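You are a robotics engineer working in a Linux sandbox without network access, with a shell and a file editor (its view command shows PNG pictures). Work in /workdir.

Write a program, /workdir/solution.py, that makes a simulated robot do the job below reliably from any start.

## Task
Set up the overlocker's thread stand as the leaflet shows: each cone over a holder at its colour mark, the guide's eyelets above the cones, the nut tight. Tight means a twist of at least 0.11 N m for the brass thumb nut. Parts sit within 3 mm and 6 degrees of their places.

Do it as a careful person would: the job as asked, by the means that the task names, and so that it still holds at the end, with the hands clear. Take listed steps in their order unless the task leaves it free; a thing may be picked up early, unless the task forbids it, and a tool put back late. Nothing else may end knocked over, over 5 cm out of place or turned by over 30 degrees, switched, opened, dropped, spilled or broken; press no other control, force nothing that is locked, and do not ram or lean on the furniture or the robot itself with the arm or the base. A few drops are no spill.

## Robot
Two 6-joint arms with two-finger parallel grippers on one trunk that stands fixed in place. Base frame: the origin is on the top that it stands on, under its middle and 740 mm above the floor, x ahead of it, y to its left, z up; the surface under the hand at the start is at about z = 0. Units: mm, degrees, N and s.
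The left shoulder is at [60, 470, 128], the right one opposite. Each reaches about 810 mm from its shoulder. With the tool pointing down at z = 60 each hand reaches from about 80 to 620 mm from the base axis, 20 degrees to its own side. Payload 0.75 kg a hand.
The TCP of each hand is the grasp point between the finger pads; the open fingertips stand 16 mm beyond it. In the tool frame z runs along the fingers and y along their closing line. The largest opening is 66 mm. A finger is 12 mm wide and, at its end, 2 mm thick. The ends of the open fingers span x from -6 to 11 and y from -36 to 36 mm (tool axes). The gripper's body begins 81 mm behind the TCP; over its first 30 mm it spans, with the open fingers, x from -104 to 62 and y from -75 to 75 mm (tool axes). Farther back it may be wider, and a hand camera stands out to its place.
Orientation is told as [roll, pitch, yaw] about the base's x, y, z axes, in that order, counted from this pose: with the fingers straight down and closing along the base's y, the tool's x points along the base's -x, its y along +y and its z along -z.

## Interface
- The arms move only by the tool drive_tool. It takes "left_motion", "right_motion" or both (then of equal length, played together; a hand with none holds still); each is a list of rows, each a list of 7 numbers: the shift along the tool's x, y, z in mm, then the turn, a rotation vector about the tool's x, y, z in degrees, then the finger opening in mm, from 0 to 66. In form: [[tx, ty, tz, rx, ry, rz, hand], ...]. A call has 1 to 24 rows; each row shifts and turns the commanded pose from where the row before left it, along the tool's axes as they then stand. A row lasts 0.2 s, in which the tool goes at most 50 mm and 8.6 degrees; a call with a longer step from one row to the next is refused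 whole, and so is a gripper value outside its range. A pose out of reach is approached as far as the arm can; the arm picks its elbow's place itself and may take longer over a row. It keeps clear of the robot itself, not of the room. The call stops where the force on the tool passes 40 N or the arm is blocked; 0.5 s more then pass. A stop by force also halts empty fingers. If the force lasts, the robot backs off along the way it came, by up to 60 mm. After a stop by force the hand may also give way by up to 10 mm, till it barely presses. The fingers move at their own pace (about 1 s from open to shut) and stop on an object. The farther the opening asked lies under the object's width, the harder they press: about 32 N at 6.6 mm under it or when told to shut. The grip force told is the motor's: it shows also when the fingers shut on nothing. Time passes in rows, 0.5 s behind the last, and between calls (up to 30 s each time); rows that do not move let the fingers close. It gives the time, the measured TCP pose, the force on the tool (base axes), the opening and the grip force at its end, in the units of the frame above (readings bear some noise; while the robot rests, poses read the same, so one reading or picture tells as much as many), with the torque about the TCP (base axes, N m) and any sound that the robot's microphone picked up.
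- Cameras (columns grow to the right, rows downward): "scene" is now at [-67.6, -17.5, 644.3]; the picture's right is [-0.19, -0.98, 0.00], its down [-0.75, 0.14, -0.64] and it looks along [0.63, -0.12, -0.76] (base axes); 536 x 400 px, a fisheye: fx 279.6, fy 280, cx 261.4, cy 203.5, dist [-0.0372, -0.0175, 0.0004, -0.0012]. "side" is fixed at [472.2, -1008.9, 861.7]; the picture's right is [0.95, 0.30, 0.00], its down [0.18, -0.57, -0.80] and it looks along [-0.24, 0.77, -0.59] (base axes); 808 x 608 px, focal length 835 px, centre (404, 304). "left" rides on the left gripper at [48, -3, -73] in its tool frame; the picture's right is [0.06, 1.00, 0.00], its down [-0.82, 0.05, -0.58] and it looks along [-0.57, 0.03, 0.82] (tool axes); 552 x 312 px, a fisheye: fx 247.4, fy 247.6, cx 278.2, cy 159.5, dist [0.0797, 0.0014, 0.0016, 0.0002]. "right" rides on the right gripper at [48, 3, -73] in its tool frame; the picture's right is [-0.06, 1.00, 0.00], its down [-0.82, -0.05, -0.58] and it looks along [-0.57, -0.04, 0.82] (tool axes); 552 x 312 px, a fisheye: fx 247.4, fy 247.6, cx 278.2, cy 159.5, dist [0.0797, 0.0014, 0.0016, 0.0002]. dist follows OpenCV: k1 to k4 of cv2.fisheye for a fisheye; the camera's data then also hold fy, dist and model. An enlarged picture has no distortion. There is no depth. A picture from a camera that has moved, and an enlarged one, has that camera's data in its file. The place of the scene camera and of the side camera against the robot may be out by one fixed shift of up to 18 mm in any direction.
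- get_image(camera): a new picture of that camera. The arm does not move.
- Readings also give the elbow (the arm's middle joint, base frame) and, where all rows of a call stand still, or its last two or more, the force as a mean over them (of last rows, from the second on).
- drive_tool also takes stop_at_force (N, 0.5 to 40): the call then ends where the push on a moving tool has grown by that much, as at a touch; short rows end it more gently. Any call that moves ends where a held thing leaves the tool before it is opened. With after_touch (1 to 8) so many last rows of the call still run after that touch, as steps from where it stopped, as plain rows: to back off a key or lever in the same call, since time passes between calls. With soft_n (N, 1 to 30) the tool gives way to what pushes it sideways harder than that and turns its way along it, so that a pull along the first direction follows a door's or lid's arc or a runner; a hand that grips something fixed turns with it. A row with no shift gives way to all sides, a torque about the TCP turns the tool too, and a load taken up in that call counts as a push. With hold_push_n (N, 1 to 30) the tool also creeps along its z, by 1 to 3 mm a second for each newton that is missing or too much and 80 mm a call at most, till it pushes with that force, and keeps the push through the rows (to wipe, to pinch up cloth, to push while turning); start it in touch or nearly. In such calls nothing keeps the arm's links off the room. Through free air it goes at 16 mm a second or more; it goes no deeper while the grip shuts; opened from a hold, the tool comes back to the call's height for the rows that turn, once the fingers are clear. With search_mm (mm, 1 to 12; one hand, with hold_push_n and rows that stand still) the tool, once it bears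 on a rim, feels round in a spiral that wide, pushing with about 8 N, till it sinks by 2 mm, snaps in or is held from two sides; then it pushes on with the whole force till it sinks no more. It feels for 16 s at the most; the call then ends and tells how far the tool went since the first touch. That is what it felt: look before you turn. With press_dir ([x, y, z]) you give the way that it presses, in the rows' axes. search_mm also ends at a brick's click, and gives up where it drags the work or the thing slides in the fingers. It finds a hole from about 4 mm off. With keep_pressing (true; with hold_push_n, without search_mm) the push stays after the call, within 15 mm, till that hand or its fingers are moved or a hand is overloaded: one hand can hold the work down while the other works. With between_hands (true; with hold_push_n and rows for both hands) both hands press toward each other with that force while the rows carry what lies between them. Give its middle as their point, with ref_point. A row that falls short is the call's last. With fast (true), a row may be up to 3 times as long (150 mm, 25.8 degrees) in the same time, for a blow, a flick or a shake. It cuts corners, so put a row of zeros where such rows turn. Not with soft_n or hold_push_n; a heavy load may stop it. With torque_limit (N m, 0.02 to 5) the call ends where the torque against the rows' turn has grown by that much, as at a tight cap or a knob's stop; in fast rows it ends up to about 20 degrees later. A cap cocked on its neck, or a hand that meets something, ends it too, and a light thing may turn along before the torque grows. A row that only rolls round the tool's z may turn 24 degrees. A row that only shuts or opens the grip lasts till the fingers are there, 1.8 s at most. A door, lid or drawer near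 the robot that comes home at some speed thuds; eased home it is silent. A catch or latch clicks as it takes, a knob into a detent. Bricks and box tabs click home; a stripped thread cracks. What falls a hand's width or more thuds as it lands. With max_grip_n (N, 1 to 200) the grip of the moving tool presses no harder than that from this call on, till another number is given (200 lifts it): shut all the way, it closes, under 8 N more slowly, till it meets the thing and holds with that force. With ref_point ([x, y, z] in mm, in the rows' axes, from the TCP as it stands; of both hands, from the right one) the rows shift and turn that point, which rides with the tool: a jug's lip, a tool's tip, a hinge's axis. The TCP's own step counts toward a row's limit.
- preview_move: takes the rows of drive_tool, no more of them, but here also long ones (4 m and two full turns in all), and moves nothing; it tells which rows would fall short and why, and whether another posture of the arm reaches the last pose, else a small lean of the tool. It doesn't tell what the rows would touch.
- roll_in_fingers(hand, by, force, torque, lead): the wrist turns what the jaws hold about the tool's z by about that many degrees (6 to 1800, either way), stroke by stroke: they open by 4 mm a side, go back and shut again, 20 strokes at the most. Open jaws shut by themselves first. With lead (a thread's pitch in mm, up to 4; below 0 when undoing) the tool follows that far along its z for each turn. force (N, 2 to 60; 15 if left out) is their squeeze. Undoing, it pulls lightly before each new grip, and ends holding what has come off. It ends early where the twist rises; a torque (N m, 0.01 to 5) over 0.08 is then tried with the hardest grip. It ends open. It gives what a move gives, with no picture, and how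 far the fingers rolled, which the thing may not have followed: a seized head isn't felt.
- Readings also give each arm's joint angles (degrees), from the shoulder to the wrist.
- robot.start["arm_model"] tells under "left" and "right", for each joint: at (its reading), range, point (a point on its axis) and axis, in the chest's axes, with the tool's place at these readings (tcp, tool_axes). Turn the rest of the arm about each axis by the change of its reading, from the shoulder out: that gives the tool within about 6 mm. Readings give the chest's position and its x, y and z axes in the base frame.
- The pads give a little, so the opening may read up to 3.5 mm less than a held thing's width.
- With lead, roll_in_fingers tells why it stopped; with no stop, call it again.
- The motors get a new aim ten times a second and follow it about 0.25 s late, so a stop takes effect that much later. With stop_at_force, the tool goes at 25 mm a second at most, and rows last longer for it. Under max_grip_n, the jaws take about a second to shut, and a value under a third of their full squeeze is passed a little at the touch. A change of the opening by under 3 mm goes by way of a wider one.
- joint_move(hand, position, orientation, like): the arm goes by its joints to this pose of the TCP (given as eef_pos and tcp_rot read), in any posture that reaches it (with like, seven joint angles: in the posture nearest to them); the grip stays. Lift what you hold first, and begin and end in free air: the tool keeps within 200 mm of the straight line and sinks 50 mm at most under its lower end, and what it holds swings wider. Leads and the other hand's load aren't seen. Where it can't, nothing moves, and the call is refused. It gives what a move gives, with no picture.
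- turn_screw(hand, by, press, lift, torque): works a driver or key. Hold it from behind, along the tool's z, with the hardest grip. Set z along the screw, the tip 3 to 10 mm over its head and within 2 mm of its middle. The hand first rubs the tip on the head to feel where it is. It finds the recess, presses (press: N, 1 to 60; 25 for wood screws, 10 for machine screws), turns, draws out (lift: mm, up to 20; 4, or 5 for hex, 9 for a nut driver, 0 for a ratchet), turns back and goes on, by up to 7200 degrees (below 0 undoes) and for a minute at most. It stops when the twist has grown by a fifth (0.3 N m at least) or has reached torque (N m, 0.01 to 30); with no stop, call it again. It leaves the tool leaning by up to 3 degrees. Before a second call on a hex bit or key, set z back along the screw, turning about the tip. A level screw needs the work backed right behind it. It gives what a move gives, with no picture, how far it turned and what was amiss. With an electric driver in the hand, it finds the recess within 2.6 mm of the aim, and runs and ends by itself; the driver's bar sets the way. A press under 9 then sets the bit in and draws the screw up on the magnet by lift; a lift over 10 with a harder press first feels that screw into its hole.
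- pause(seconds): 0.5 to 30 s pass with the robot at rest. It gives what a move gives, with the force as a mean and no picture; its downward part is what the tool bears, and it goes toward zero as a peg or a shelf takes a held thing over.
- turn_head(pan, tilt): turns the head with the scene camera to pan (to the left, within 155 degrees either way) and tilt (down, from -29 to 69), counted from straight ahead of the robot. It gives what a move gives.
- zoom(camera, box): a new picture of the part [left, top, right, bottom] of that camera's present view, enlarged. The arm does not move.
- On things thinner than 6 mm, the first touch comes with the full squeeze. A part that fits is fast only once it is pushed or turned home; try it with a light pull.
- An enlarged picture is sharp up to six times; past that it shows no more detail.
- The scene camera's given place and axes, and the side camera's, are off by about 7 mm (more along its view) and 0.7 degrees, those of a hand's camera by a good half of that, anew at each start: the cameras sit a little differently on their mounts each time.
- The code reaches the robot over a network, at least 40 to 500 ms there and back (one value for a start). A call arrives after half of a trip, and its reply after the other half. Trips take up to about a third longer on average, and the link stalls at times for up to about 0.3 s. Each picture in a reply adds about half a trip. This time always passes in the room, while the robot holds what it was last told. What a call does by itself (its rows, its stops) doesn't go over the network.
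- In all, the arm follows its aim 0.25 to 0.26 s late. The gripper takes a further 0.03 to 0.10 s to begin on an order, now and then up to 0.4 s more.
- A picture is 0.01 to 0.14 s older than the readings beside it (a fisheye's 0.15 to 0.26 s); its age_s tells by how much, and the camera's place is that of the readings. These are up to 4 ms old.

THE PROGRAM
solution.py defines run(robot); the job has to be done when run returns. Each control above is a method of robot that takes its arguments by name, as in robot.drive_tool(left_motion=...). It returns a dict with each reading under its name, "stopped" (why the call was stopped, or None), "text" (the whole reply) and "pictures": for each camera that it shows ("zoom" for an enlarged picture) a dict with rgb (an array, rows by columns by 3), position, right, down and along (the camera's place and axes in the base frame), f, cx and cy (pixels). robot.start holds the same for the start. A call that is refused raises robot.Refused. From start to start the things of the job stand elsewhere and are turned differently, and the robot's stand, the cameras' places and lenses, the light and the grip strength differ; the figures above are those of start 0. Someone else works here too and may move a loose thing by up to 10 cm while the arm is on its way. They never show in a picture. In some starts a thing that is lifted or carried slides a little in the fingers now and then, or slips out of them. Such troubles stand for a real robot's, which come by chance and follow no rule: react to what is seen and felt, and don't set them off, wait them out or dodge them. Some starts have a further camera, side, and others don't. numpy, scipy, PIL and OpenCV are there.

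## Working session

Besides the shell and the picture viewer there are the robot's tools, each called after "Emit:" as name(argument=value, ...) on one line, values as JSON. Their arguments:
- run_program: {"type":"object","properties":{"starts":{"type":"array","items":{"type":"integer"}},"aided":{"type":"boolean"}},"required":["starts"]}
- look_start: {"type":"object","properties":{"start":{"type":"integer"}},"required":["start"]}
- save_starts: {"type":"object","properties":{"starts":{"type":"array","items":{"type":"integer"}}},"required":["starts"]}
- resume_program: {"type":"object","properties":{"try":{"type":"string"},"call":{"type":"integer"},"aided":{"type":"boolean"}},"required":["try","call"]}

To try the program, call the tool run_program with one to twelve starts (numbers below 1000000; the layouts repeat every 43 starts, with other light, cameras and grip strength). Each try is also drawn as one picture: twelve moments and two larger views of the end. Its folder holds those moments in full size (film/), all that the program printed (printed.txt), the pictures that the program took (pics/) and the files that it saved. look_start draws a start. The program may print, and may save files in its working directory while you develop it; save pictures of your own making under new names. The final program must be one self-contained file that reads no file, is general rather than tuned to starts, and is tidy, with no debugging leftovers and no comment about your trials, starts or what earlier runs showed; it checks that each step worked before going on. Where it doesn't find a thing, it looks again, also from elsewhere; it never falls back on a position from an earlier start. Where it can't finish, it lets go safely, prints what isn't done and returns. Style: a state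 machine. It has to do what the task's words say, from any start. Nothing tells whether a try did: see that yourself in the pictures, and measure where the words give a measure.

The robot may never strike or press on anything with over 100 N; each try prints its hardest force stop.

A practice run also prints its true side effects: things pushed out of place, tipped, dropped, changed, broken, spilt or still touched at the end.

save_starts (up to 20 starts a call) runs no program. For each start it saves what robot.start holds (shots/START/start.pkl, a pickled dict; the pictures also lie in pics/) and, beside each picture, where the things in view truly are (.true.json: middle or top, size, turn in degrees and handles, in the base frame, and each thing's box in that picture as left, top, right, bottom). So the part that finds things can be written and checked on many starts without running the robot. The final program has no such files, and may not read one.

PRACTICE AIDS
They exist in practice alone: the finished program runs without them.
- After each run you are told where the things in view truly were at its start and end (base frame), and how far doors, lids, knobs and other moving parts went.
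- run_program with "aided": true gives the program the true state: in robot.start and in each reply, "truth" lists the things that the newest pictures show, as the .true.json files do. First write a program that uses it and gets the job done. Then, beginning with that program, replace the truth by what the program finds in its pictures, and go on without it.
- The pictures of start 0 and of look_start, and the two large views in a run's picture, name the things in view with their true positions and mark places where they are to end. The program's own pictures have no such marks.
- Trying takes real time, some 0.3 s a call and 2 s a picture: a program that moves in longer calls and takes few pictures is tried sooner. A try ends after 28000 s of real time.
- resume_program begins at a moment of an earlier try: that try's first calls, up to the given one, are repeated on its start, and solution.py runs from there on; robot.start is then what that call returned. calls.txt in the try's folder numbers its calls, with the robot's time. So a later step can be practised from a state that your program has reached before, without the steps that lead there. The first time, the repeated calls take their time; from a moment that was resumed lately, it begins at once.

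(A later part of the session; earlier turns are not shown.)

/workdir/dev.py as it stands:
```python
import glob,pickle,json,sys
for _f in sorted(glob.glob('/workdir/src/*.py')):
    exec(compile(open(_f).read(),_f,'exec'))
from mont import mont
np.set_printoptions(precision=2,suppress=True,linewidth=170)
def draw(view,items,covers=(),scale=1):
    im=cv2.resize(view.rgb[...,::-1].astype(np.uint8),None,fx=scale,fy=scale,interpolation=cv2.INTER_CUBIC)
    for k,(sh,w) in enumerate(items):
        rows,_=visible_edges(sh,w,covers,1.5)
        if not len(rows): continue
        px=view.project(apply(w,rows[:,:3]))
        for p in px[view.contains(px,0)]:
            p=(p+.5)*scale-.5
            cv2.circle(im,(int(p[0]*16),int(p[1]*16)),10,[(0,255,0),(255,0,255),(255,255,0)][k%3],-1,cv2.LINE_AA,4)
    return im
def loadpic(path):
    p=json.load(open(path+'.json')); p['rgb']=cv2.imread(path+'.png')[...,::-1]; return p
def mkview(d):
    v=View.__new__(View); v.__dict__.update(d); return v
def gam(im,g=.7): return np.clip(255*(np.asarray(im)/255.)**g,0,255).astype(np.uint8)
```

Emit:
run_program(starts=[5,7,8,9,10,11,12,14,17,23,27,29])

```text
start 5: the program ran to its end; ended at 1496 s after 809 calls; force stops 0; side effects: none; picture: runs/034_start5/film.png
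truly, at the start (base frame, mm): white cone holder middle [113.0, 281.0, 20.0], turned 122.0 degrees; white cone holder middle [235.0, 441.0, 20.0], turned 15.0 degrees; white cone holder middle [240.0, 300.0, 20.0], turned -36.0 degrees; white cone holder middle [321.0, 328.0, 20.0], turned 135.0 degrees; yellow thread cone middle [390.0, -295.0, 55.0], turned -60.0 degrees; teal thread cone middle [166.0, -210.0, 55.0], turned -112.0 degrees; black thread cone middle [209.0, -383.0, 55.0], turned -53.0 degrees; red thread cone middle [272.0, -195.0, 55.0], turned 72.0 degrees; silver lower mast middle [440.0, 385.0, 59.0], turned -90.0 degrees; black upper mast middle [440.0, 315.0, 53.0], turned -90.0 degrees; grey thread guide middle [462.0, 9.0, 7.0], turned -86.0 degrees; brass thumb nut middle [431.0, 193.0, 6.0], turned -150.0 degrees; leaflet middle [638.0, 68.0, 133.0], turned -94.0 degrees
truly, at the end (base frame, mm): white cone holder middle [295.0, 88.0, 36.0], turned 141.0 degrees; white cone holder middle [295.0, 167.0, 36.0], turned -30.0 degrees; white cone holder middle [294.0, -67.0, 36.0], turned -59.0 degrees; white cone holder middle [295.0, 11.0, 36.0], turned 68.0 degrees; yellow thread cone middle [295.0, 169.0, 71.0], turned -35.0 degrees; teal thread cone middle [295.0, 87.0, 71.0], turned -112.0 degrees; black thread cone middle [294.0, 12.0, 71.0], turned -79.0 degrees; red thread cone middle [293.0, -68.0, 71.0], turned 79.0 degrees; silver lower mast middle [355.0, 50.0, 71.0], turned -91.0 degrees; black upper mast middle [355.0, 50.0, 155.0], turned -87.0 degrees; grey thread guide middle [325.0, 50.0, 183.0], turned -90.0 degrees; brass thumb nut middle [355.0, 50.0, 196.0], turned -132.0 degrees
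#301 carry: stopped in row 10 (right hand): the held thing left the tool; the commanded pose is now the measured one
#351 fetch: the black cone is not where it was
#809 The thread stand is set up.
#809 end t1496 calls 809 seated 12 troubles {'carry': 1, 'fetch': 1}

start 7: the program ran to its end; ended at 1134 s after 729 calls; force stops 0; side effects: none; picture: runs/034_start7/film.png
truly, at the start (base frame, mm): white cone holder middle [201.0, 244.0, 20.0], turned 17.0 degrees; white cone holder middle [215.0, 339.0, 20.0], turned -66.0 degrees; white cone holder middle [337.0, 301.0, 20.0], turned -120.0 degrees; white cone holder middle [319.0, 449.0, 20.0], turned -98.0 degrees; yellow thread cone middle [265.0, -274.0, 55.0], turned 28.0 degrees; teal thread cone middle [189.0, -166.0, 55.0], turned 112.0 degrees; black thread cone middle [102.0, -241.0, 55.0], turned 78.0 degrees; red thread cone middle [448.0, -202.0, 55.0], turned 81.0 degrees; silver lower mast middle [440.0, 385.0, 59.0], turned -90.0 degrees; black upper mast middle [440.0, 315.0, 53.0], turned -90.0 degrees; grey thread guide middle [472.0, 41.0, 7.0], turned -84.0 degrees; brass thumb nut middle [501.0, 233.0, 6.0], turned 41.0 degrees
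truly, at the end (base frame, mm): white cone holder middle [295.0, -67.0, 36.0], turned 2.0 degrees; white cone holder middle [294.0, 167.0, 36.0], turned -86.0 degrees; white cone holder middle [295.0, 11.0, 36.0], turned 179.0 degrees; white cone holder middle [296.0, 89.0, 36.0], turned -152.0 degrees; yellow thread cone middle [295.0, 165.0, 71.0], turned 59.0 degrees; teal thread cone middle [295.0, 89.0, 71.0], turned 109.0 degrees; black thread cone middle [295.0, 10.0, 71.0], turned 64.0 degrees; red thread cone middle [295.0, -68.0, 71.0], turned 106.0 degrees; silver lower mast middle [355.0, 50.0, 71.0], turned -90.0 degrees; black upper mast middle [355.0, 50.0, 155.0], turned -86.0 degrees; grey thread guide middle [325.0, 50.0, 183.0], turned -90.0 degrees; brass thumb nut middle [355.0, 50.0, 196.0], turned 4.0 degrees
#141 fetch: the holder is not where it was
#729 The thread stand is set up.
#729 end t1134 calls 729 seated 12 troubles {'fetch': 1}

start 8: the program ran to its end; ended at 1290 s after 738 calls; force stops 0; side effects: none; picture: runs/034_start8/film.png
truly, at the start (base frame, mm): white cone holder middle [144.0, 41.0, 20.0], turned 35.0 degrees; white cone holder middle [168.0, 185.0, 20.0], turned 174.0 degrees; white cone holder middle [301.0, 177.0, 20.0], turned 147.0 degrees; white cone holder middle [228.0, 342.0, 20.0], turned -46.0 degrees; yellow thread cone middle [430.0, -345.0, 55.0], turned -143.0 degrees; teal thread cone middle [131.0, -304.0, 55.0], turned -99.0 degrees; black thread cone middle [187.0, -402.0, 55.0], turned -164.0 degrees; red thread cone middle [339.0, -346.0, 55.0], turned 75.0 degrees; silver lower mast middle [390.0, 285.0, 59.0], turned -90.0 degrees; black upper mast middle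 [390.0, 215.0, 53.0], turned -90.0 degrees; grey thread guide middle [434.0, -139.0, 7.0], turned -93.0 degrees; brass thumb nut middle [487.0, 65.0, 6.0], turned 101.0 degrees; leaflet middle [620.0, -115.0, 133.0], turned -91.0 degrees
truly, at the end (base frame, mm): white cone holder middle [245.0, -167.0, 36.0], turned 12.0 degrees; white cone holder middle [245.0, -11.0, 36.0], turned 175.0 degrees; white cone holder middle [244.0, -89.0, 36.0], turned 154.0 degrees; white cone holder middle [245.0, 67.0, 36.0], turned -76.0 degrees; yellow thread cone middle [246.0, 66.0, 71.0], turned -91.0 degrees; teal thread cone middle [246.0, -11.0, 71.0], turned -97.0 degrees; black thread cone middle [244.0, -89.0, 71.0], turned -161.0 degrees; red thread cone middle [245.0, -166.0, 71.0], turned 108.0 degrees; silver lower mast middle [305.0, -50.0, 71.0], turned -91.0 degrees; black upper mast middle [305.0, -51.0, 155.0], turned -95.0 degrees; grey thread guide middle [276.0, -50.0, 183.0], turned -90.0 degrees; brass thumb nut middle [305.0, -51.0, 196.0], turned 49.0 degrees
#738 The thread stand is set up.
#738 end t1290 calls 738 seated 12 troubles {}

start 9: the program ran to its end; ended at 1097 s after 713 calls; force stops 0; side effects: none; picture: runs/034_start9/film.png
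truly, at the start (base frame, mm): white cone holder middle [156.0, 155.0, 20.0], turned 47.0 degrees; white cone holder middle [55.0, 205.0, 20.0], turned 144.0 degrees; white cone holder middle [380.0, 77.0, 20.0], turned 170.0 degrees; white cone holder middle [299.0, 234.0, 20.0], turned -106.0 degrees; yellow thread cone middle [289.0, -468.0, 55.0], turned -91.0 degrees; teal thread cone middle [35.0, -281.0, 55.0], turned -178.0 degrees; black thread cone middle [202.0, -522.0, 55.0], turned 169.0 degrees; red thread cone middle [204.0, -320.0, 55.0], turned -75.0 degrees; silver lower mast middle [390.0, 235.0, 59.0], turned -90.0 degrees; black upper mast middle [390.0, 165.0, 53.0], turned -90.0 degrees; grey thread guide middle [411.0, -154.0, 7.0], turned -81.0 degrees; brass thumb nut middle [412.0, 19.0, 6.0], turned -62.0 degrees; leaflet middle [609.0, -60.0, 133.0], turned -90.0 degrees
truly, at the end (base frame, mm): white cone holder middle [244.0, -217.0, 36.0], turned 4.0 degrees; white cone holder middle [244.0, -61.0, 36.0], turned 167.0 degrees; white cone holder middle [244.0, -139.0, 36.0], turned 171.0 degrees; white cone holder middle [245.0, 17.0, 36.0], turned -133.0 degrees; yellow thread cone middle [244.0, 16.0, 71.0], turned -19.0 degrees; teal thread cone middle [244.0, -60.0, 71.0], turned 148.0 degrees; black thread cone middle [243.0, -140.0, 71.0], turned -135.0 degrees; red thread cone middle [244.0, -218.0, 71.0], turned -66.0 degrees; silver lower mast middle [305.0, -100.0, 71.0], turned -93.0 degrees; black upper mast middle [305.0, -100.0, 155.0], turned -95.0 degrees; grey thread guide middle [275.0, -99.0, 183.0], turned -91.0 degrees; brass thumb nut middle [305.0, -100.0, 196.0], turned -119.0 degrees
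#713 The thread stand is set up.
#713 end t1097 calls 713 seated 12 troubles {}

start 10: the program ran to its end; ended at 1200 s after 678 calls; force stops 0; side effects: none; picture: runs/034_start10/film.png
truly, at the start (base frame, mm): white cone holder middle [116.0, 207.0, 20.0], turned -166.0 degrees; white cone holder middle [20.0, 279.0, 20.0], turned 44.0 degrees; white cone holder middle [353.0, 153.0, 20.0], turned -165.0 degrees; white cone holder middle [263.0, 286.0, 20.0], turned 55.0 degrees; yellow thread cone middle [237.0, -304.0, 55.0], turned -62.0 degrees; teal thread cone middle [48.0, -194.0, 55.0], turned -4.0 degrees; black thread cone middle [41.0, -295.0, 55.0], turned -155.0 degrees; red thread cone middle [359.0, -270.0, 55.0], turned -49.0 degrees; silver lower mast middle [340.0, 335.0, 59.0], turned -90.0 degrees; black upper mast middle [340.0, 265.0, 53.0], turned -90.0 degrees; grey thread guide middle [348.0, -71.0, 7.0], turned -82.0 degrees; brass thumb nut middle [424.0, 172.0, 6.0], turned -145.0 degrees; leaflet middle [519.0, -83.0, 133.0], turned -90.0 degrees
truly, at the end (base frame, mm): white cone holder middle [195.0, -40.0, 36.0], turned -180.0 degrees; white cone holder middle [195.0, 39.0, 36.0], turned 71.0 degrees; white cone holder middle [194.0, -117.0, 36.0], turned -177.0 degrees; white cone holder middle [194.0, 117.0, 36.0], turned 29.0 degrees; yellow thread cone middle [195.0, 118.0, 71.0], turned -29.0 degrees; teal thread cone middle [196.0, 40.0, 71.0], turned -20.0 degrees; black thread cone middle [196.0, -40.0, 71.0], turned -179.0 degrees; red thread cone middle [194.0, -117.0, 71.0], turned -11.0 degrees; silver lower mast middle [255.0, 0.0, 71.0], turned -93.0 degrees; black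 upper mast middle [255.0, 0.0, 155.0], turned -93.0 degrees; grey thread guide middle [226.0, 0.0, 183.0], turned -90.0 degrees; brass thumb nut middle [255.0, 0.0, 196.0], turned -180.0 degrees
#678 The thread stand is set up.
#678 end t1200 calls 678 seated 12 troubles {}

start 11: the program ran to its end; ended at 1326 s after 745 calls; force stops 0; side effects: none; picture: runs/034_start11/film.png
truly, at the start (base frame, mm): white cone holder middle [245.0, 255.0, 20.0], turned -166.0 degrees; white cone holder middle [45.0, 268.0, 20.0], turned -79.0 degrees; white cone holder middle [331.0, 282.0, 20.0], turned -116.0 degrees; white cone holder middle [335.0, 360.0, 20.0], turned -130.0 degrees; yellow thread cone middle [432.0, -394.0, 55.0], turned -40.0 degrees; teal thread cone middle [139.0, -150.0, 55.0], turned -64.0 degrees; black thread cone middle [324.0, -370.0, 55.0], turned 140.0 degrees; red thread cone middle [413.0, -258.0, 55.0], turned -146.0 degrees; silver lower mast middle [440.0, 335.0, 59.0], turned -90.0 degrees; black upper mast middle [440.0, 265.0, 53.0], turned -90.0 degrees; grey thread guide middle [442.0, -41.0, 7.0], turned -94.0 degrees; brass thumb nut middle [419.0, 185.0, 6.0], turned 9.0 degrees; leaflet middle [630.0, -78.0, 133.0], turned -93.0 degrees
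truly, at the end (base frame, mm): white cone holder middle [295.0, -39.0, 36.0], turned -149.0 degrees; white cone holder middle [294.0, 39.0, 36.0], turned -41.0 degrees; white cone holder middle [295.0, 118.0, 36.0], turned -119.0 degrees; white cone holder middle [295.0, -118.0, 36.0], turned -161.0 degrees; yellow thread cone middle [293.0, 118.0, 71.0], turned 13.0 degrees; teal thread cone middle [294.0, 40.0, 71.0], turned -81.0 degrees; black thread cone middle [295.0, -39.0, 71.0], turned 177.0 degrees; red thread cone middle [294.0, -119.0, 71.0], turned -123.0 degrees; silver lower mast middle [355.0, 0.0, 71.0], turned -88.0 degrees; black upper mast middle [355.0, 0.0, 155.0], turned -88.0 degrees; grey thread guide middle [325.0, 0.0, 183.0], turned -90.0 degrees; brass thumb nut middle [355.0, 0.0, 196.0], turned 17.0 degrees
#153 fetch: the holder is not where it was
#745 The thread stand is set up.
#745 end t1326 calls 745 seated 12 troubles {'fetch': 1}

start 12: the program ran to its end; ended at 1254 s after 746 calls; force stops 0; side effects: none; picture: runs/034_start12/film.png
truly, at the start (base frame, mm): white cone holder middle [218.0, 81.0, 20.0], turned -142.0 degrees; white cone holder middle [222.0, 243.0, 20.0], turned -148.0 degrees; white cone holder middle [296.0, 91.0, 20.0], turned 3.0 degrees; white cone holder middle [333.0, 247.0, 20.0], turned -48.0 degrees; yellow thread cone middle [499.0, -539.0, 55.0], turned 42.0 degrees; teal thread cone middle [217.0, -360.0, 55.0], turned 55.0 degrees; black thread cone middle [202.0, -509.0, 55.0], turned -110.0 degrees; red thread cone middle [378.0, -431.0, 55.0], turned 118.0 degrees; silver lower mast middle [440.0, 185.0, 59.0], turned -90.0 degrees; black upper mast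 middle [440.0, 115.0, 53.0], turned -90.0 degrees; grey thread guide middle [449.0, -220.0, 7.0], turned -82.0 degrees; brass thumb nut middle [512.0, 65.0, 6.0], turned -43.0 degrees; leaflet middle [633.0, -241.0, 133.0], turned -87.0 degrees
truly, at the end (base frame, mm): white cone holder middle [295.0, -267.0, 36.0], turned -161.0 degrees; white cone holder middle [295.0, -32.0, 36.0], turned -160.0 degrees; white cone holder middle [295.0, -189.0, 36.0], turned -15.0 degrees; white cone holder middle [295.0, -111.0, 36.0], turned -77.0 degrees; yellow thread cone middle [295.0, -33.0, 71.0], turned 174.0 degrees; teal thread cone middle [294.0, -112.0, 71.0], turned 78.0 degrees; black thread cone middle [295.0, -189.0, 71.0], turned -73.0 degrees; red thread cone middle [295.0, -267.0, 71.0], turned 150.0 degrees; silver lower mast middle [355.0, -150.0, 71.0], turned -93.0 degrees; black upper mast middle [355.0, -150.0, 155.0], turned -92.0 degrees; grey thread guide middle [325.0, -150.0, 183.0], turned -89.0 degrees; brass thumb nut middle [355.0, -150.0, 196.0], turned -158.0 degrees
#241 fetch: stopped in row 6 (right hand): the held thing left the tool; the commanded pose is now the measured one
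#506 carry: stopped in row 1 (right hand): the held thing left the tool; the commanded pose is now the measured one
#746 The thread stand is set up.
#746 end t1254 calls 746 seated 12 troubles {'fetch': 1, 'carry': 1}

start 14: the program ran to its end; ended at 1303 s after 791 calls; force stops 0; side effects: none; picture: runs/034_start14/film.png
truly, at the start (base frame, mm): white cone holder middle [158.0, 231.0, 20.0], turned -51.0 degrees; white cone holder middle [243.0, 288.0, 20.0], turned 41.0 degrees; white cone holder middle [323.0, 251.0, 20.0], turned -35.0 degrees; white cone holder middle [346.0, 355.0, 20.0], turned 5.0 degrees; yellow thread cone middle [440.0, -340.0, 55.0], turned 28.0 degrees; teal thread cone middle [148.0, -186.0, 55.0], turned 12.0 degrees; black thread cone middle [95.0, -309.0, 55.0], turned -152.0 degrees; red thread cone middle [466.0, -232.0, 55.0], turned 41.0 degrees; silver lower mast middle [440.0, 335.0, 59.0], turned -90.0 degrees; black upper mast middle [440.0, 265.0, 53.0], turned -90.0 degrees; grey thread guide middle [438.0, -37.0, 7.0], turned -87.0 degrees; brass thumb nut middle [527.0, 227.0, 6.0], turned -32.0 degrees; leaflet middle [647.0, -93.0, 133.0], turned -98.0 degrees
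truly, at the end (base frame, mm): white cone holder middle [295.0, -39.0, 36.0], turned -17.0 degrees; white cone holder middle [294.0, 39.0, 36.0], turned 25.0 degrees; white cone holder middle [295.0, -116.0, 36.0], turned -49.0 degrees; white cone holder middle [295.0, 117.0, 36.0], turned 5.0 degrees; yellow thread cone middle [294.0, 117.0, 71.0], turned 75.0 degrees; teal thread cone middle [295.0, 38.0, 71.0], turned 6.0 degrees; black thread cone middle [294.0, -39.0, 71.0], turned -170.0 degrees; red thread cone middle [294.0, -117.0, 71.0], turned 66.0 degrees; silver lower mast middle [355.0, 0.0, 71.0], turned -93.0 degrees; black upper mast middle [355.0, 0.0, 155.0], turned -94.0 degrees; grey thread guide middle [326.0, 0.0, 183.0], turned -90.0 degrees; brass thumb nut middle [355.0, 0.0, 196.0], turned -97.0 degrees
#791 The thread stand is set up.
#791 end t1303 calls 791 seated 12 troubles {}

start 17: the program ran to its end; ended at 1222 s after 736 calls; force stops 0; side effects: none; picture: runs/034_start17/film.png
truly, at the start (base frame, mm): white cone holder middle [239.0, 261.0, 20.0], turned -12.0 degrees; white cone holder middle [226.0, 400.0, 20.0], turned -56.0 degrees; white cone holder middle [337.0, 179.0, 20.0], turned -24.0 degrees; white cone holder middle [323.0, 261.0, 20.0], turned -152.0 degrees; yellow thread cone middle [391.0, -409.0, 55.0], turned -57.0 degrees; teal thread cone middle [182.0, -169.0, 55.0], turned 163.0 degrees; black thread cone middle [100.0, -329.0, 55.0], turned 63.0 degrees; red thread cone middle [374.0, -295.0, 55.0], turned -21.0 degrees; silver lower mast middle [440.0, 285.0, 59.0], turned -90.0 degrees; black upper mast middle [440.0, 215.0, 53.0], turned -90.0 degrees; grey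 thread guide middle [451.0, -22.0, 7.0], turned -94.0 degrees; brass thumb nut middle [494.0, 167.0, 6.0], turned -62.0 degrees; leaflet middle [650.0, -56.0, 133.0], turned -96.0 degrees
truly, at the end (base frame, mm): white cone holder middle [295.0, 67.0, 36.0], turned -24.0 degrees; white cone holder middle [295.0, -12.0, 36.0], turned -97.0 degrees; white cone holder middle [295.0, -167.0, 36.0], turned 10.0 degrees; white cone holder middle [295.0, -89.0, 36.0], turned -149.0 degrees; yellow thread cone middle [294.0, 67.0, 71.0], turned -3.0 degrees; teal thread cone middle [295.0, -11.0, 71.0], turned 157.0 degrees; black thread cone middle [295.0, -90.0, 71.0], turned 18.0 degrees; red thread cone middle [294.0, -166.0, 71.0], turned 0.0 degrees; silver lower mast middle [355.0, -50.0, 71.0], turned -90.0 degrees; black upper mast middle [355.0, -50.0, 155.0], turned -92.0 degrees; grey thread guide middle [326.0, -50.0, 183.0], turned -89.0 degrees; brass thumb nut middle [355.0, -50.0, 196.0], turned 165.0 degrees
#287 fetch: the teal cone is not where it was
#736 The thread stand is set up.
#736 end t1222 calls 736 seated 12 troubles {'fetch': 1}

start 23: the program ran to its end; ended at 1494 s after 852 calls; force stops 0; side effects: none; picture: runs/034_start23/film.png
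truly, at the start (base frame, mm): white cone holder middle [176.0, 67.0, 20.0], turned 146.0 degrees; white cone holder middle [222.0, 287.0, 20.0], turned 25.0 degrees; white cone holder middle [213.0, 182.0, 20.0], turned 29.0 degrees; white cone holder middle [310.0, 169.0, 20.0], turned 59.0 degrees; yellow thread cone middle [445.0, -416.0, 55.0], turned -62.0 degrees; teal thread cone middle [192.0, -86.0, 55.0], turned 98.0 degrees; black thread cone middle [190.0, -351.0, 55.0], turned -72.0 degrees; red thread cone middle [183.0, -249.0, 55.0], turned 10.0 degrees; silver lower mast middle [440.0, 285.0, 59.0], turned -90.0 degrees; black upper mast middle [440.0, 215.0, 53.0], turned -90.0 degrees; grey thread guide middle [444.0, -31.0, 7.0], turned -92.0 degrees; brass thumb nut middle [515.0, 43.0, 6.0], turned 177.0 degrees; leaflet middle [656.0, -65.0, 133.0], turned -90.0 degrees
truly, at the end (base frame, mm): white cone holder middle [294.0, -167.0, 36.0], turned 97.0 degrees; white cone holder middle [295.0, 67.0, 36.0], turned 10.0 degrees; white cone holder middle [295.0, -12.0, 36.0], turned 30.0 degrees; white cone holder middle [295.0, -89.0, 36.0], turned -5.0 degrees; yellow thread cone middle [294.0, 67.0, 71.0], turned -6.0 degrees; teal thread cone middle [296.0, -12.0, 71.0], turned 170.0 degrees; black thread cone middle [295.0, -90.0, 71.0], turned -51.0 degrees; red thread cone middle [296.0, -167.0, 71.0], turned 6.0 degrees; silver lower mast middle [355.0, -50.0, 71.0], turned -91.0 degrees; black upper mast middle [355.0, -50.0, 155.0], turned -89.0 degrees; grey thread guide middle [326.0, -50.0, 183.0], turned -90.0 degrees; brass thumb nut middle [355.0, -50.0, 196.0], turned 73.0 degrees
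#298 carry: stopped in row 10 (right hand): the held thing left the tool; the commanded pose is now the measured one
#459 fetch: the red cone is not where it was
#852 The thread stand is set up.
#852 end t1494 calls 852 seated 12 troubles {'carry': 1, 'fetch': 1}

start 27: the program ran to its end; ended at 1194 s after 721 calls; force stops 0; side effects: none; picture: runs/034_start27/film.png
truly, at the start (base frame, mm): white cone holder middle [232.0, 241.0, 20.0], turned -141.0 degrees; white cone holder middle [149.0, 341.0, 20.0], turned -160.0 degrees; white cone holder middle [431.0, 165.0, 20.0], turned -153.0 degrees; white cone holder middle [333.0, 310.0, 20.0], turned 0.0 degrees; yellow thread cone middle [448.0, -336.0, 55.0], turned 8.0 degrees; teal thread cone middle [144.0, -236.0, 55.0], turned -165.0 degrees; black thread cone middle [356.0, -375.0, 55.0], turned 63.0 degrees; red thread cone middle [305.0, -251.0, 55.0], turned 38.0 degrees; silver lower mast middle [440.0, 335.0, 59.0], turned -90.0 degrees; black upper mast middle [440.0, 265.0, 53.0], turned -90.0 degrees; grey thread guide middle [458.0, -93.0, 7.0], turned -90.0 degrees; brass thumb nut middle [450.0, 101.0, 6.0], turned 24.0 degrees; leaflet middle [651.0, -23.0, 133.0], turned -84.0 degrees
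truly, at the end (base frame, mm): white cone holder middle [295.0, 38.0, 36.0], turned -149.0 degrees; white cone holder middle [295.0, 117.0, 36.0], turned -95.0 degrees; white cone holder middle [294.0, -39.0, 36.0], turned -148.0 degrees; white cone holder middle [294.0, -117.0, 36.0], turned -54.0 degrees; yellow thread cone middle [294.0, 116.0, 71.0], turned 27.0 degrees; teal thread cone middle [294.0, 38.0, 71.0], turned -171.0 degrees; black thread cone middle [293.0, -40.0, 71.0], turned 105.0 degrees; red thread cone middle [294.0, -118.0, 71.0], turned 52.0 degrees; silver lower mast middle [355.0, 0.0, 71.0], turned -91.0 degrees; black upper mast middle [355.0, 0.0, 155.0], turned -94.0 degrees; grey thread guide middle [325.0, 0.0, 183.0], turned -90.0 degrees; brass thumb nut middle [355.0, 0.0, 196.0], turned 50.0 degrees
#721 The thread stand is set up.
#721 end t1194 calls 721 seated 12 troubles {}

start 29: the program ran to its end; ended at 1289 s after 815 calls; force stops 0; side effects: none; picture: runs/034_start29/film.png
truly, at the start (base frame, mm): white cone holder middle [152.0, 146.0, 20.0], turned -106.0 degrees; white cone holder middle [220.0, 267.0, 20.0], turned 155.0 degrees; white cone holder middle [358.0, 200.0, 20.0], turned -51.0 degrees; white cone holder middle [302.0, 403.0, 20.0], turned -7.0 degrees; yellow thread cone middle [334.0, -412.0, 55.0], turned -94.0 degrees; teal thread cone middle [171.0, -92.0, 55.0], turned 176.0 degrees; black thread cone middle [218.0, -427.0, 55.0], turned 100.0 degrees; red thread cone middle [426.0, -346.0, 55.0], turned 123.0 degrees; silver lower mast middle [440.0, 285.0, 59.0], turned -90.0 degrees; black upper mast middle [440.0, 215.0, 53.0], turned -90.0 degrees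; grey thread guide middle [442.0, -82.0, 7.0], turned -90.0 degrees; brass thumb nut middle [425.0, 151.0, 6.0], turned 12.0 degrees; leaflet middle [653.0, -12.0, 133.0], turned -86.0 degrees
truly, at the end (base frame, mm): white cone holder middle [296.0, -166.0, 36.0], turned -133.0 degrees; white cone holder middle [295.0, -11.0, 36.0], turned 142.0 degrees; white cone holder middle [295.0, -89.0, 36.0], turned -48.0 degrees; white cone holder middle [295.0, 68.0, 36.0], turned -61.0 degrees; yellow thread cone middle [294.0, 68.0, 71.0], turned -40.0 degrees; teal thread cone middle [295.0, -12.0, 71.0], turned 168.0 degrees; black thread cone middle [295.0, -89.0, 71.0], turned 146.0 degrees; red thread cone middle [295.0, -167.0, 71.0], turned 158.0 degrees; silver lower mast middle [355.0, -50.0, 71.0], turned -91.0 degrees; black upper mast middle [355.0, -50.0, 155.0], turned -93.0 degrees; grey thread guide middle [326.0, -50.0, 183.0], turned -89.0 degrees; brass thumb nut middle [355.0, -50.0, 196.0], turned -40.0 degrees
#173 fetch: the holder is not where it was
#583 carry: stopped in row 13 (right hand): the held thing left the tool; the commanded pose is now the measured one
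#815 The thread stand is set up.
#815 end t1290 calls 815 seated 12 troubles {'fetch': 1, 'carry': 1}
```

```bash
cd /workdir; for r in runs/034_start*; do echo -n "$r: "; grep -A12 " straighten$" $r/log.txt | grep "sGUIDE" | sed 's/ *find#[0-9]* sGUIDE//' | tr '\n' ';'; grep "PRINT end" -B3 $r/log.txt | grep -o " r[0-9]* report"; done; for r in runs/034_start*; do echo -n "$r: "; grep "wind#" $r/log.txt | awk 'NR%4==0' | sed 's/ *wind#[0-9]* //' | tr '\n' ';'; grep -c "wind#" $r/log.txt; done
```

```text
runs/034_start10:  0.81 n449 [ 0.8  -0.53  0.15  0.01 -0.12 -0.2 ]; 0.82 n450 [ 0.83  0.3  -0.03  0.04 -0.14 -0.11]; r1282 report
runs/034_start11:  0.83 n456 [ 0.74  0.29  0.34  0.06 -0.25 -0.62]; 0.84 n463 [ 0.29  0.39  0.49  0.08 -0.3  -0.22]; r1472 report
runs/034_start12:  0.75 n418 [ 0.77  0.25  0.72 -0.01 -0.2  -0.45]; 0.73 n400 [ 0.24  0.5   0.31 -0.03 -0.2   0.75]; r1360 report
runs/034_start14:  0.81 n447 [ 0.42 -0.37  0.47  0.09 -0.29 -0.13]; 0.82 n451 [ 0.75 -0.37  0.19  0.08 -0.2  -0.05]; r1453 report
runs/034_start17:  0.84 n462 [ 1.05  0.35  0.43  0.08 -0.11  0.16]; 0.83 n481 [ 1.02  0.05  0.07  0.06 -0.1   0.46]; r1346 report
runs/034_start23:  0.85 n470 [ 1.26  0.46  0.77 -0.24 -0.07 -0.16]; 0.87 n484 [ 0.75  0.08  0.11 -0.04 -0.19 -0.32]; r1716 report
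runs/034_start27:  0.75 n416 [ 0.61 -0.27  0.71  0.04 -0.06 -0.33]; 0.72 n405 [ 0.48 -0.37  0.43 -0.05 -0.1   0.44]; r1352 report
runs/034_start29:  0.78 n432 [ 1.25 -0.21  0.4   0.05 -0.07  0.04]; 0.77 n442 [ 0.94  0.49  0.42 -0.03 -0.11  0.52]; r1454 report
runs/034_start5:  0.75 n422 [ 0.28  0.36  0.26  0.11 -0.2  -0.23]; 0.76 n423 [ 0.44  0.72 -0.08  0.13 -0.14 -0.29]; r1696 report
runs/034_start7:  0.83 n458 [ 0.83 -0.88  1.06 -0.06 -0.3  -0.22]; 0.84 n463 [ 0.39  0.36  0.22 -0.02 -0.29  0.06]; r1244 report
runs/034_start8:  0.85 n482 [ 0.66  0.3   0.21  0.08 -0.15 -0.61]; 0.89 n487 [ 0.93 -0.56  0.2   0.08 -0.1  -0.24]; r1368 report
runs/034_start9:  0.83 n461 [ 0.9  -0.12  0.07 -0.06 -0.04 -0.43]; 0.87 n485 [ 0.55 -0.1  -0.03 -0.04 -0.26 -1.  ]; r1229 report
runs/034_start10: False [-1.4  0.5  0.4] 22.0;False [-1.1  0.6  0.9] 22.2;False [-1.9 -0.8  0.6] 22.9;False [-0.5 -0.3  0.4] 22.2;True [ 0.  -0.5  0.6] 22.2;21
runs/034_start11: False [ 0.2 -0.2  1.9] 22.0;False [-0.1 -0.1  2.2] 22.0;False [ 0.1 -0.1  1.7] 22.0;False [ 0.  -0.4  2.5] 22.0;False [ 0.1 -0.5  1.4] 22.0;22
runs/034_start12: False [ 0.1  0.3 -0.1] 22.2;False [ 0.5 -0.2 -0.8] 22.5;False [0.3 0.6 1. ] 22.8;False [0.3 0.1 0.1] 21.9;True [0.6 1.2 0.8] 21.9;21
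runs/034_start14: False [-0.7 -0.4  2.1] 22.0;False [-0.9 -0.7  2.3] 22.4;False [-1.  -0.9  3. ] 22.8;False [-0.5 -0.8  2.4] 22.0;True [ 0.8 -0.9  1.7] 22.0;21
runs/034_start17: False [0.3 0.3 2. ] 22.8;False [-0.4 -0.9  2. ] 22.0;False [-0.2 -0.6  0.6] 22.8;False [-0.9 -0.4  1.6] 22.8;True [0.  1.  2.1] 22.4;21
runs/034_start23: False [ 0.6 -0.6  1.2] 22.0;False [ 0.5 -0.2  1.1] 22.2;False [ 0.5 -0.2  1.5] 22.0;False [ 0.7 -0.   1.4] 22.0;False [0.1 0.6 1.6] 22.0;22
runs/034_start27: False [-0.4  0.2  1.6] 22.0;False [ 0.2 -0.2  1.8] 22.3;False [ 0.2 -0.   1.9] 22.3;False [-0.1 -1.1  2. ] 22.3;False [ 0.6 -0.2  1.3] 22.0;22
runs/034_start29: False [ 0.7 -0.   1.8] 22.9;False [ 1.  -1.   2.2] 22.0;False [ 0.6 -0.9  1.7] 22.7;False [ 0.5 -0.7  2.2] 22.9;True [-0.9  0.5  1.3] 22.0;21
runs/034_start5: False [-0.2  0.4  2. ] 22.1;False [-0.3  0.7  0.5] 22.1;False [ 0.  -0.3  0.7] 22.1;False [-0.2 -0.1  1.1] 22.1;False [ 0.  -0.1  1.1] 21.8;22
runs/034_start7: False [-0.4 -0.3  2.2] 22.2;False [ 0.7 -0.8  1.3] 22.2;False [ 0.1 -0.2  1. ] 22.2;False [ 0.5 -0.4  0.6] 22.2;False [0.6 0.3 1.3] 22.2;22
runs/034_start8: False [0.1 0.3 1.3] 22.4;False [-0.9  0.2  1.5] 22.8;False [ 0.3 -0.2  1.5] 22.0;False [ 0.7 -0.   2. ] 22.4;False [0.2 0.4 2.1] 22.0;22
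runs/034_start9: False [0.4 0.6 0.9] 21.8;False [-0.4  0.9  1. ] 22.6;False [ 0.2 -0.4 -0.8] 22.6;False [ 0.3  0.3 -1.3] 21.8;True [0.3 0.8 0.3] 21.8;21
```

```bash
cd /workdir && for r in 5 12 23 29; do echo "== $r"; grep -B3 -A22 "PRINT.*left the tool" runs/034_start$r/log.txt | grep -v "stand True\|creep True\|!!" | cut -c1-190; done
```

```text
== 5
   move#300 r 1 [ 210. -377.  126.] err [-0.3 -0.2 -0.4] slack 364 g 44.4
#300 t526 r552 carry
PRINT carry: stopped in row 10 (right hand): the held thing left the tool; the commanded pose is now the measured one
#301 t531 r558 recover
   move#307 r 1 [ 223. -362.  265.] err [-0.4 -0.6 -1.1] slack 234 g 16.1
   move#308 r 1 [ 219. -365.  293.] err [-0.2 -0.1 -1.3] slack 209 g 66.0
#308 t541 r566 survey
   move#309 r 3 [ 295. -520.  250.] err [-0.4  0.3 -0.6] slack 202 g 66.0
#311 t545 r569 take_stock
   scene finds#317 cblack [(0.63, 85.0, -605.0, 0.0, -76)]
   scene fallen#317 cblack 0.00
#317 t545 r582 choose
#317 t545 r582 search
   scene finds#324 cblack [(0.61, 78.0, -573.0, 0.0, -76)]
   scene fallen#324 cblack 0.00
   scene finds#331 cblack [(0.61, 233.0, -428.0, 0.0, -58)]
   scene fallen#345 cblack 0.88 [ 223. -393.   26.] axis [ 0.04 -0.97  0.24]
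#345 t561 r666 choose
#345 t561 r672 fetch cblack right lean -54 turn 150 from [ 223. -393.   26.] to [ 220. -350.    0.] RELAY axis [ 0.04 -0.97  0.24] -> [0. 0. 1.] pinch [ 0.  0. 57.]
   move#347 r 3 [ 252. -472.  102.] err [-0.9 -1.  -0.7] slack 292 g 66.0
   find#349 scblack 0.49 n189 [ 0.29  3.29 -1.11  5.34 -1.19  0.05]
   find#351 scblack 0.54 n195 [ 1.22  2.65 -1.07 -9.28  0.12  0.32]
PRINT fetch: the black cone is not where it was
#351 t605 r686 recover
   move#354 r 1 [ 257. -480.  118.] err [ 1.5 -0.4  0.7] slack 275 g 66.0
== 12
   lower 3.1 [ 502.4 -544.4   94.4] F [-5.1 -0.6  2.4] g 65.7
PRINT fetch: stopped in row 6 (right hand): the held thing left the tool; the commanded pose is now the measured one
#241 t374 r427 recover
   move#247 r 1 [ 503. -544.  148.] err [-0.1  0.3 -1.3] slack 105 g 15.9
   move#248 r 1 [ 503. -544.  177.] err [ 0.3  0.3 -1.7] slack 91 g 65.4
#248 t383 r433 survey
   move#249 r 3 [ 295. -520.  250.] err [-0.1  0.4  0.8] slack 202 g 65.4
#251 t387 r437 take_stock
   scene finds#253 cyellow [(0.96, 501.0, -548.0, 0.0, -43)]
#253 t387 r441 choose
#253 t387 r441 fetch cyellow right lean 0 turn 33 from [ 501. -548.    0.] to [300. -36.  16.] 
   move#255 r 3 [ 504. -548.  150.] err [ 0.2 -0.1 -0.6] slack 100 g 65.4
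   find#257 scyellow 0.97 n311 [-1.71  1.54  0.14  0.17 -0.13 -1.06]
   move#258 r 2 [ 504. -546.  102.] err [1.3 0.4 0.7] slack 121 g 65.4
   lower 1.7 [ 503.5 -545.8   93.4] F [-3.8  0.9  3.6] g 65.4
   move#264 r 1 [ 504. -546.  125.] err [-0.8 -0.1 -2.4] slack 110 g 43.8
#264 t405 r453 carry
   move#266 r 3 [301. -33. 182.] err [-0.9  1.5 -3. ] slack 43 g 43.8
#266 t414 r464 align
   find#268 scyellow 0.92 n277 [ 0.31  0.13  0.24  0.17 -0.26 -0.18]
#270 t418 r470 insert
   move#271 r 1 [301. -33. 182.] err [-0.2 -0.3 -1.5] slack 42 g 43.8
--
   move#505 r 1 [ 481. -218.   50.] err [-0.4 -0.5 -4.7] slack 98 g 15.6
#505 t786 r836 carry
PRINT carry: stopped in row 1 (right hand): the held thing left the tool; the commanded pose is now the measured one
#506 t791 r844 recover
   move#512 r 1 [ 482. -219.   70.] err [-0.2 -0.2 -3. ] slack 92 g 15.9
   move#513 r 1 [ 482. -219.   97.] err [-0.1  0.2 -2.3] slack 83 g 65.4
#513 t799 r849 survey
   move#514 r 3 [ 295. -520.  250.] err [ 0.5 -0.9  0.5] slack 200 g 65.4
#516 t806 r855 take_stock
   scene finds#517 GUIDE [(0.89, 481.0, -221.0, 0.0, 7)]
   scene fallen#517 GUIDE 0.00
#517 t806 r858 choose
#517 t806 r858 fetch GUIDE right lean 0 turn 90 from [ 481. -221.    0.] to [ 359. -153.  176.] 
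   move#519 r 3 [ 480. -218.   74.] err [0.6 0.6 0.9] slack 91 g 65.4
   find#521 sGUIDE 0.82 n362 [ 0.08  0.52 -0.04  0.11  0.07  0.08]
   move#522 r 2 [ 482. -217.   28.] err [-0.1 -0.5  0.7] slack 104 g 37.5
   lower 2.5 [ 479.7 -218.2   17.7] F [-9.1 -4.6  2. ] g 37.5
   move#527 r 1 [ 480. -218.   50.] err [ 0.  -0.4 -3.1] slack 98 g 15.3
#527 t826 r872 carry
   move#528 r 3 [ 337. -150.  237.] err [-0.2  0.1 -0.8] slack 79 g 15.3
#528 t834 r885 align
   find#530 sGUIDE 0.81 n233 [-0.17 -0.42 -1.19 -2.12 -0.03  0.22]
   find#534 mateguide 0.89 n136 [ 0.64 -0.48 -0.24  0.09 -0.19  0.84]
== 23
   move#297 r 1 [205. -83. 126.] err [-0.2 -0.2  0.8] slack 151 g 43.8
#297 t493 r534 carry
PRINT carry: stopped in row 10 (right hand): the held thing left the tool; the commanded pose is now the measured one
#298 t496 r541 recover
   move#304 r 1 [243. -47. 220.] err [ 0.3  0.3 -1.1] slack 63 g 16.1
   move#305 r 1 [243. -47. 249.] err [ 0.8  0.1 -1.1] slack 48 g 66.0
#305 t505 r547 survey
   move#306 r 3 [ 295. -520.  250.] err [-2.1 -0.7  3.5] slack 209 g 66.0
#308 t512 r553 take_stock
   scene finds#312 cteal []
   scene fallen#312 cteal 0.00
#312 t512 r562 choose
#312 t512 r562 search
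   scene finds#317 cteal []
   scene fallen#317 cteal 0.00
   scene finds#322 cteal []
   scene fallen#336 cteal 0.86 [ 181. -126.   22.] axis [0.95 0.1  0.28]
#336 t521 r635 choose
#336 t521 r646 fetch cteal right lean 45 turn 345 from [ 181. -126.   22.] to [ 170. -125.    0.] RELAY axis [0.95 0.1  0.28] -> [0. 0. 1.] pinch [ 0.  0. 57.]
   move#338 r 3 [ 275. -105.  103.] err [-0.2 -0.2 -1. ] slack 81 g 66.0
   find#340 scteal 0.88 n189 [-4.26 -4.92  2.    2.47  7.03  0.74]
#340 t558 r656 choose
#340 t558 r660 fetch cteal right lean 54 turn 0 from [ 183. -131.   26.] to [ 170. -125.    0.] RELAY axis [0.99 0.07 0.16] -> [0. 0. 1.] pinch [ 0.  0. 30.]
   move#342 r 3 [ 254. -131.  107.] err [0.5 0.6 0.1] slack 143 g 66.0
   find#344 scteal 0.98 n231 [-0.83  0.51  0.4   0.39  1.16  0.05]
== 29
   move#582 r 1 [464. -86.  50.] err [-0.3  0.3 -3.3] slack 52 g 15.4
#582 t842 r910 carry
PRINT carry: stopped in row 13 (right hand): the held thing left the tool; the commanded pose is now the measured one
#583 t850 r923 recover
   move#589 r 1 [ 422. -105.  264.] err [ 0.8 -0.7 -0.8] slack 7 g 16.1
   move#590 r 1 [ 412. -121.  292.] err [ 0.1 -1.  -0.5] slack 6 g 65.8
#590 t858 r928 survey
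   move#591 r 3 [ 295. -520.  250.] err [ 1.3 -1.2  1.1] slack 199 g 65.8
#593 t863 r932 take_stock
   scene finds#594 GUIDE [(0.92, 449.0, -106.0, 0.0, -1)]
#594 t863 r935 choose
#594 t863 r935 fetch GUIDE right lean 10 turn 90 from [ 449. -106.    0.] to [347. -54. 176.] 
   move#596 r 3 [ 448. -114.   74.] err [ 0.1  0.2 -1.4] slack 74 g 65.8
   find#598 sGUIDE 0.89 n389 [-0.44 -0.53 -0.95  0.05  0.05  0.13]
   move#599 r 2 [ 449. -104.   27.] err [ 0.2 -0.2  1.1] slack 79 g 37.8
   lower 2.2 [ 449.  -104.4   19.3] F [0.8 0.  4.9] g 37.8
   move#605 r 1 [ 448. -104.   50.] err [ 0.5 -0.2 -2.4] slack 73 g 15.4
#605 t882 r948 carry
   move#606 r 3 [325. -52. 238.] err [ 0.3  0.9 -2.5] slack 42 g 15.4
#606 t891 r958 align
   find#608 sGUIDE 0.89 n255 [-0.08  0.27  0.36  0.03 -0.05  0.01]
   find#612 mateguide 0.85 n108 [ 1.16 -0.53  0.6   0.35  0.04 -0.09]
#612 t896 r968 insert
```

```bash
cd /workdir && sed -n '/^#351 t605/,/^#4[2-9]/p' runs/034_start5/log.txt | grep -v "stand True\|creep True\|!!" | cut -c1-190 | head -40; sed -n '/^#340 t558 r660/,/^#4[0-9]/p' runs/034_start23/log.txt | grep -v "stand True\|creep True\|!!" | cut -c1-190 | head -30; cat lv.py | head -40; cat mont.py
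```

```text
#351 t605 r686 recover
   move#354 r 1 [ 257. -480.  118.] err [ 1.5 -0.4  0.7] slack 275 g 66.0
   move#355 r 1 [ 270. -492.  144.] err [ 1.  -0.5 -0.6] slack 249 g 66.0
#355 t612 r690 survey
   move#356 r 3 [ 295. -520.  250.] err [0.  0.3 1. ] slack 201 g 66.0
#358 t618 r695 take_stock
   scene finds#364 cblack []
   scene fallen#364 cblack 0.00
#364 t618 r707 choose
#364 t618 r707 search
   scene finds#371 cblack [(0.68, 75.0, 581.0, 0.0, 76)]
   scene fallen#371 cblack 0.00
   scene finds#378 cblack []
   scene fallen#381 cblack 0.99 [ 220. -390.   32.] axis [ 0.22 -0.97 -0.09]
#381 t635 r745 choose
#381 t635 r747 fetch cblack right lean -63 turn 165 from [ 220. -390.   32.] to [ 220. -400.    0.] RELAY axis [ 0.22 -0.97 -0.09] -> [0. 0. 1.] pinch [ 0.  0. 84.]
   move#383 r 3 [ 260. -500.   79.] err [ 0.4 -0.7 -0.1] slack 286 g 66.0
   find#385 scblack 0.85 n272 [ 3.25  5.73  2.68 -0.03 -0.23 -1.39]
   move#386 r 2 [ 252. -476.   39.] err [-0.2 -0.9  0.7] slack 317 g 66.0
   lower 2.6 [ 247.8 -473.6   30. ] F [-0.3  0.6  4.6] g 66.0
   move#391 r 1 [ 248. -474.   62.] err [ 0.4 -0.5 -0.8] slack 309 g 42.7
#391 t663 r762 carry
   move#393 r 3 [ 229. -396.   99.] err [ 0.1 -0.3 -0.1] slack 238 g 42.7
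#393 t672 r771 align
   find#395 scblack 0.97 n282 [ 0.75 -0.52  0.14 -0.42 -0.29 -0.9 ]
   stand False [0. 0. 0. 0. 0. 0.]
#397 t676 r777 set_down
   move#398 r 1 [ 229. -396.   90.] err [-0.1  0.2  0.4] slack 240 g 42.7
   lower 9.3 [ 5.03 -1.66 -0.44 -0.57 -1.86 -0.  ] F [ 1.5  0.7 18.4] g 42.7
#399 t681 r781 release
   move#402 r 1 [ 243. -389.   92.] err [-0.4  0.8 -0.4] slack 222 g 58.8
   move#403 r 1 [ 271. -375.  107.] err [ 0.   1.2 -0.8] slack 188 g 65.8
#403 t687 r786 survey
   move#404 r 3 [ 295. -520.  250.] err [-1.2  1.1  0.5] slack 203 g 65.8
#406 t694 r791 take_stock
#407 t694 r792 choose
#407 t694 r792 fetch cblack right lean 10 turn 165 from [ 220. -400.    0.] to [294.  16.  16.] 
   move#409 r 3 [ 212. -403.  149.] err [-0.7 -0.1  0.3] slack 350 g 65.8
   find#411 scblack 1.00 n325 [ 3.14 -1.39  0.3  -0.02  0.19 -1.47]
   move#412 r 2 [ 219. -400.  103.] err [ 0.7 -0.4  0.8] slack 390 g 65.8
#340 t558 r660 fetch cteal right lean 54 turn 0 from [ 183. -131.   26.] to [ 170. -125.    0.] RELAY axis [0.99 0.07 0.16] -> [0. 0. 1.] pinch [ 0.  0. 30.]
   move#342 r 3 [ 254. -131.  107.] err [0.5 0.6 0.1] slack 143 g 66.0
   find#344 scteal 0.98 n231 [-0.83  0.51  0.4   0.39  1.16  0.05]
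   move#345 r 2 [ 221. -127.   47.] err [ 0.2 -0.6 -1.2] slack 180 g 66.0
   lower 3.2 [ 218.9 -129.5   37.2] F [-1.8 -3.3  3.3] g 66.0
   move#349 r 1 [ 219. -129.   69.] err [ 0.2  0.7 -0.2] slack 173 g 54.6
#349 t576 r673 carry
   move#350 r 3 [ 165. -127.   51.] err [-0.2 -0.9 -0.7] slack 314 g 54.6
#350 t582 r681 align
   find#352 scteal 0.98 n183 [-0.03 -0.73 -0.53 -1.17  0.03 -0.07]
   stand False [0. 0. 0. 0. 0. 0.]
#354 t586 r691 set_down
   move#355 r 1 [ 165. -126.   42.] err [-0.3 -1.2 -1.5] slack 320 g 54.6
   lower 7.6 [ 0.1   0.38  0.44  0.05 -0.13  0.35] F [-4.4  1.1 11.2] g 54.3
#356 t590 r695 release
   move#359 r 1 [ 151. -133.   49.] err [ 0.4 -0.5  1. ] slack 323 g 66.0
   move#360 r 1 [ 109. -152.   84.] err [-0.4  0.1  0.9] slack 320 g 66.0
#360 t596 r701 survey
   move#361 r 3 [ 295. -520.  250.] err [0.7 1.2 0.7] slack 209 g 66.0
#363 t603 r707 take_stock
#364 t603 r709 choose
#364 t603 r709 fetch cteal right lean 0 turn 50 from [ 170. -125.    0.] to [306. -10.  16.] 
   move#366 r 3 [ 171. -122.  150.] err [-0.5 -0.6 -0. ] slack 180 g 66.0
   find#368 scteal 1.00 n316 [-0.48 -0.25 -0.46  0.14 -0.13  1.23]
   move#369 r 2 [ 171. -122.  102.] err [ 1.9 -0.9  0.6] slack 206 g 66.0
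   lower 2.8 [ 170.1 -123.7   93.1] F [-0.7 -3.4  2.8] g 66.0
   move#374 r 1 [ 170. -124.  124.] err [-0.2 -0.  -0.7] slack 193 g 42.9
#374 t622 r722 carry
   move#375 r 3 [306.  -9. 182.] err [ 1.5 -0.6 -2. ] slack 27 g 42.9
#375 t628 r727 align
from dev import *
def shape_of(n): 
    if n.startswith('mate'): return MATES[GUIDE if 'guide' in n else NUT]
    return CONES[n[2:]].shape if n.startswith('sc') else globals()[n[1:]].shape if n[0]=='s' else globals()[n]
def views(run): return pickle.load(open(f'/workdir/runs/{run}/views.pkl','rb'))
def vw(d):
    v=mkview(d['view']); v.rgb=v.rgb.astype(np.float32); v.tones=cv2.GaussianBlur(v.rgb,(0,0),.7)+24; return v
if __name__=='__main__':
    V={d['n']:d for d in views(sys.argv[1])}; ims=[]
    for a in sys.argv[2:]:
        d=V[int(a.rstrip('r'))]; v=vw(d); v.rgb=gam(v.rgb,.75).astype(np.float32)
        im=draw(v,[] if a[-1]=='r' else [(shape_of(d['name']),inv(d['cam'])@d['pose'])],[(finger_solids(d['opening']),inv(d['mount']))]); ims.append(cv2.resize(im,(500,500),interpolation=cv2.INTER_AREA))
    while len(ims)%3: ims.append(0*ims[0])
    cv2.imwrite('/workdir/v/lv.png',np.vstack([np.hstack(ims[i:i+3]) for i in range(0,len(ims),3)])); print(im.shape)
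import sys, cv2, numpy as np
def mont(files, out, cols=3, scale=1.0, labels=None):
    ims=[cv2.imread(f) if isinstance(f,str) else f for f in files]
    ims=[cv2.resize(i,None,fx=scale,fy=scale,interpolation=cv2.INTER_AREA if scale<1 else cv2.INTER_CUBIC) for i in ims]
    h=max(i.shape[0] for i in ims); w=max(i.shape[1] for i in ims)
    rows=(len(ims)+cols-1)//cols
    M=np.zeros((rows*h,cols*w,3),np.uint8)
    for k,i in enumerate(ims):
        r,c=divmod(k,cols); M[r*h:r*h+i.shape[0],c*w:c*w+i.shape[1]]=i
        lab=labels[k] if labels else (files[k][-28:] if isinstance(files[k],str) else str(k))
        cv2.putText(M,lab,(c*w+3,r*h+12),0,0.4,(0,255,255),1)
    cv2.imwrite(out,M)
if __name__=='__main__':
    mont(sys.argv[4:],sys.argv[1],int(sys.argv[2]),float(sys.argv[3]))
```

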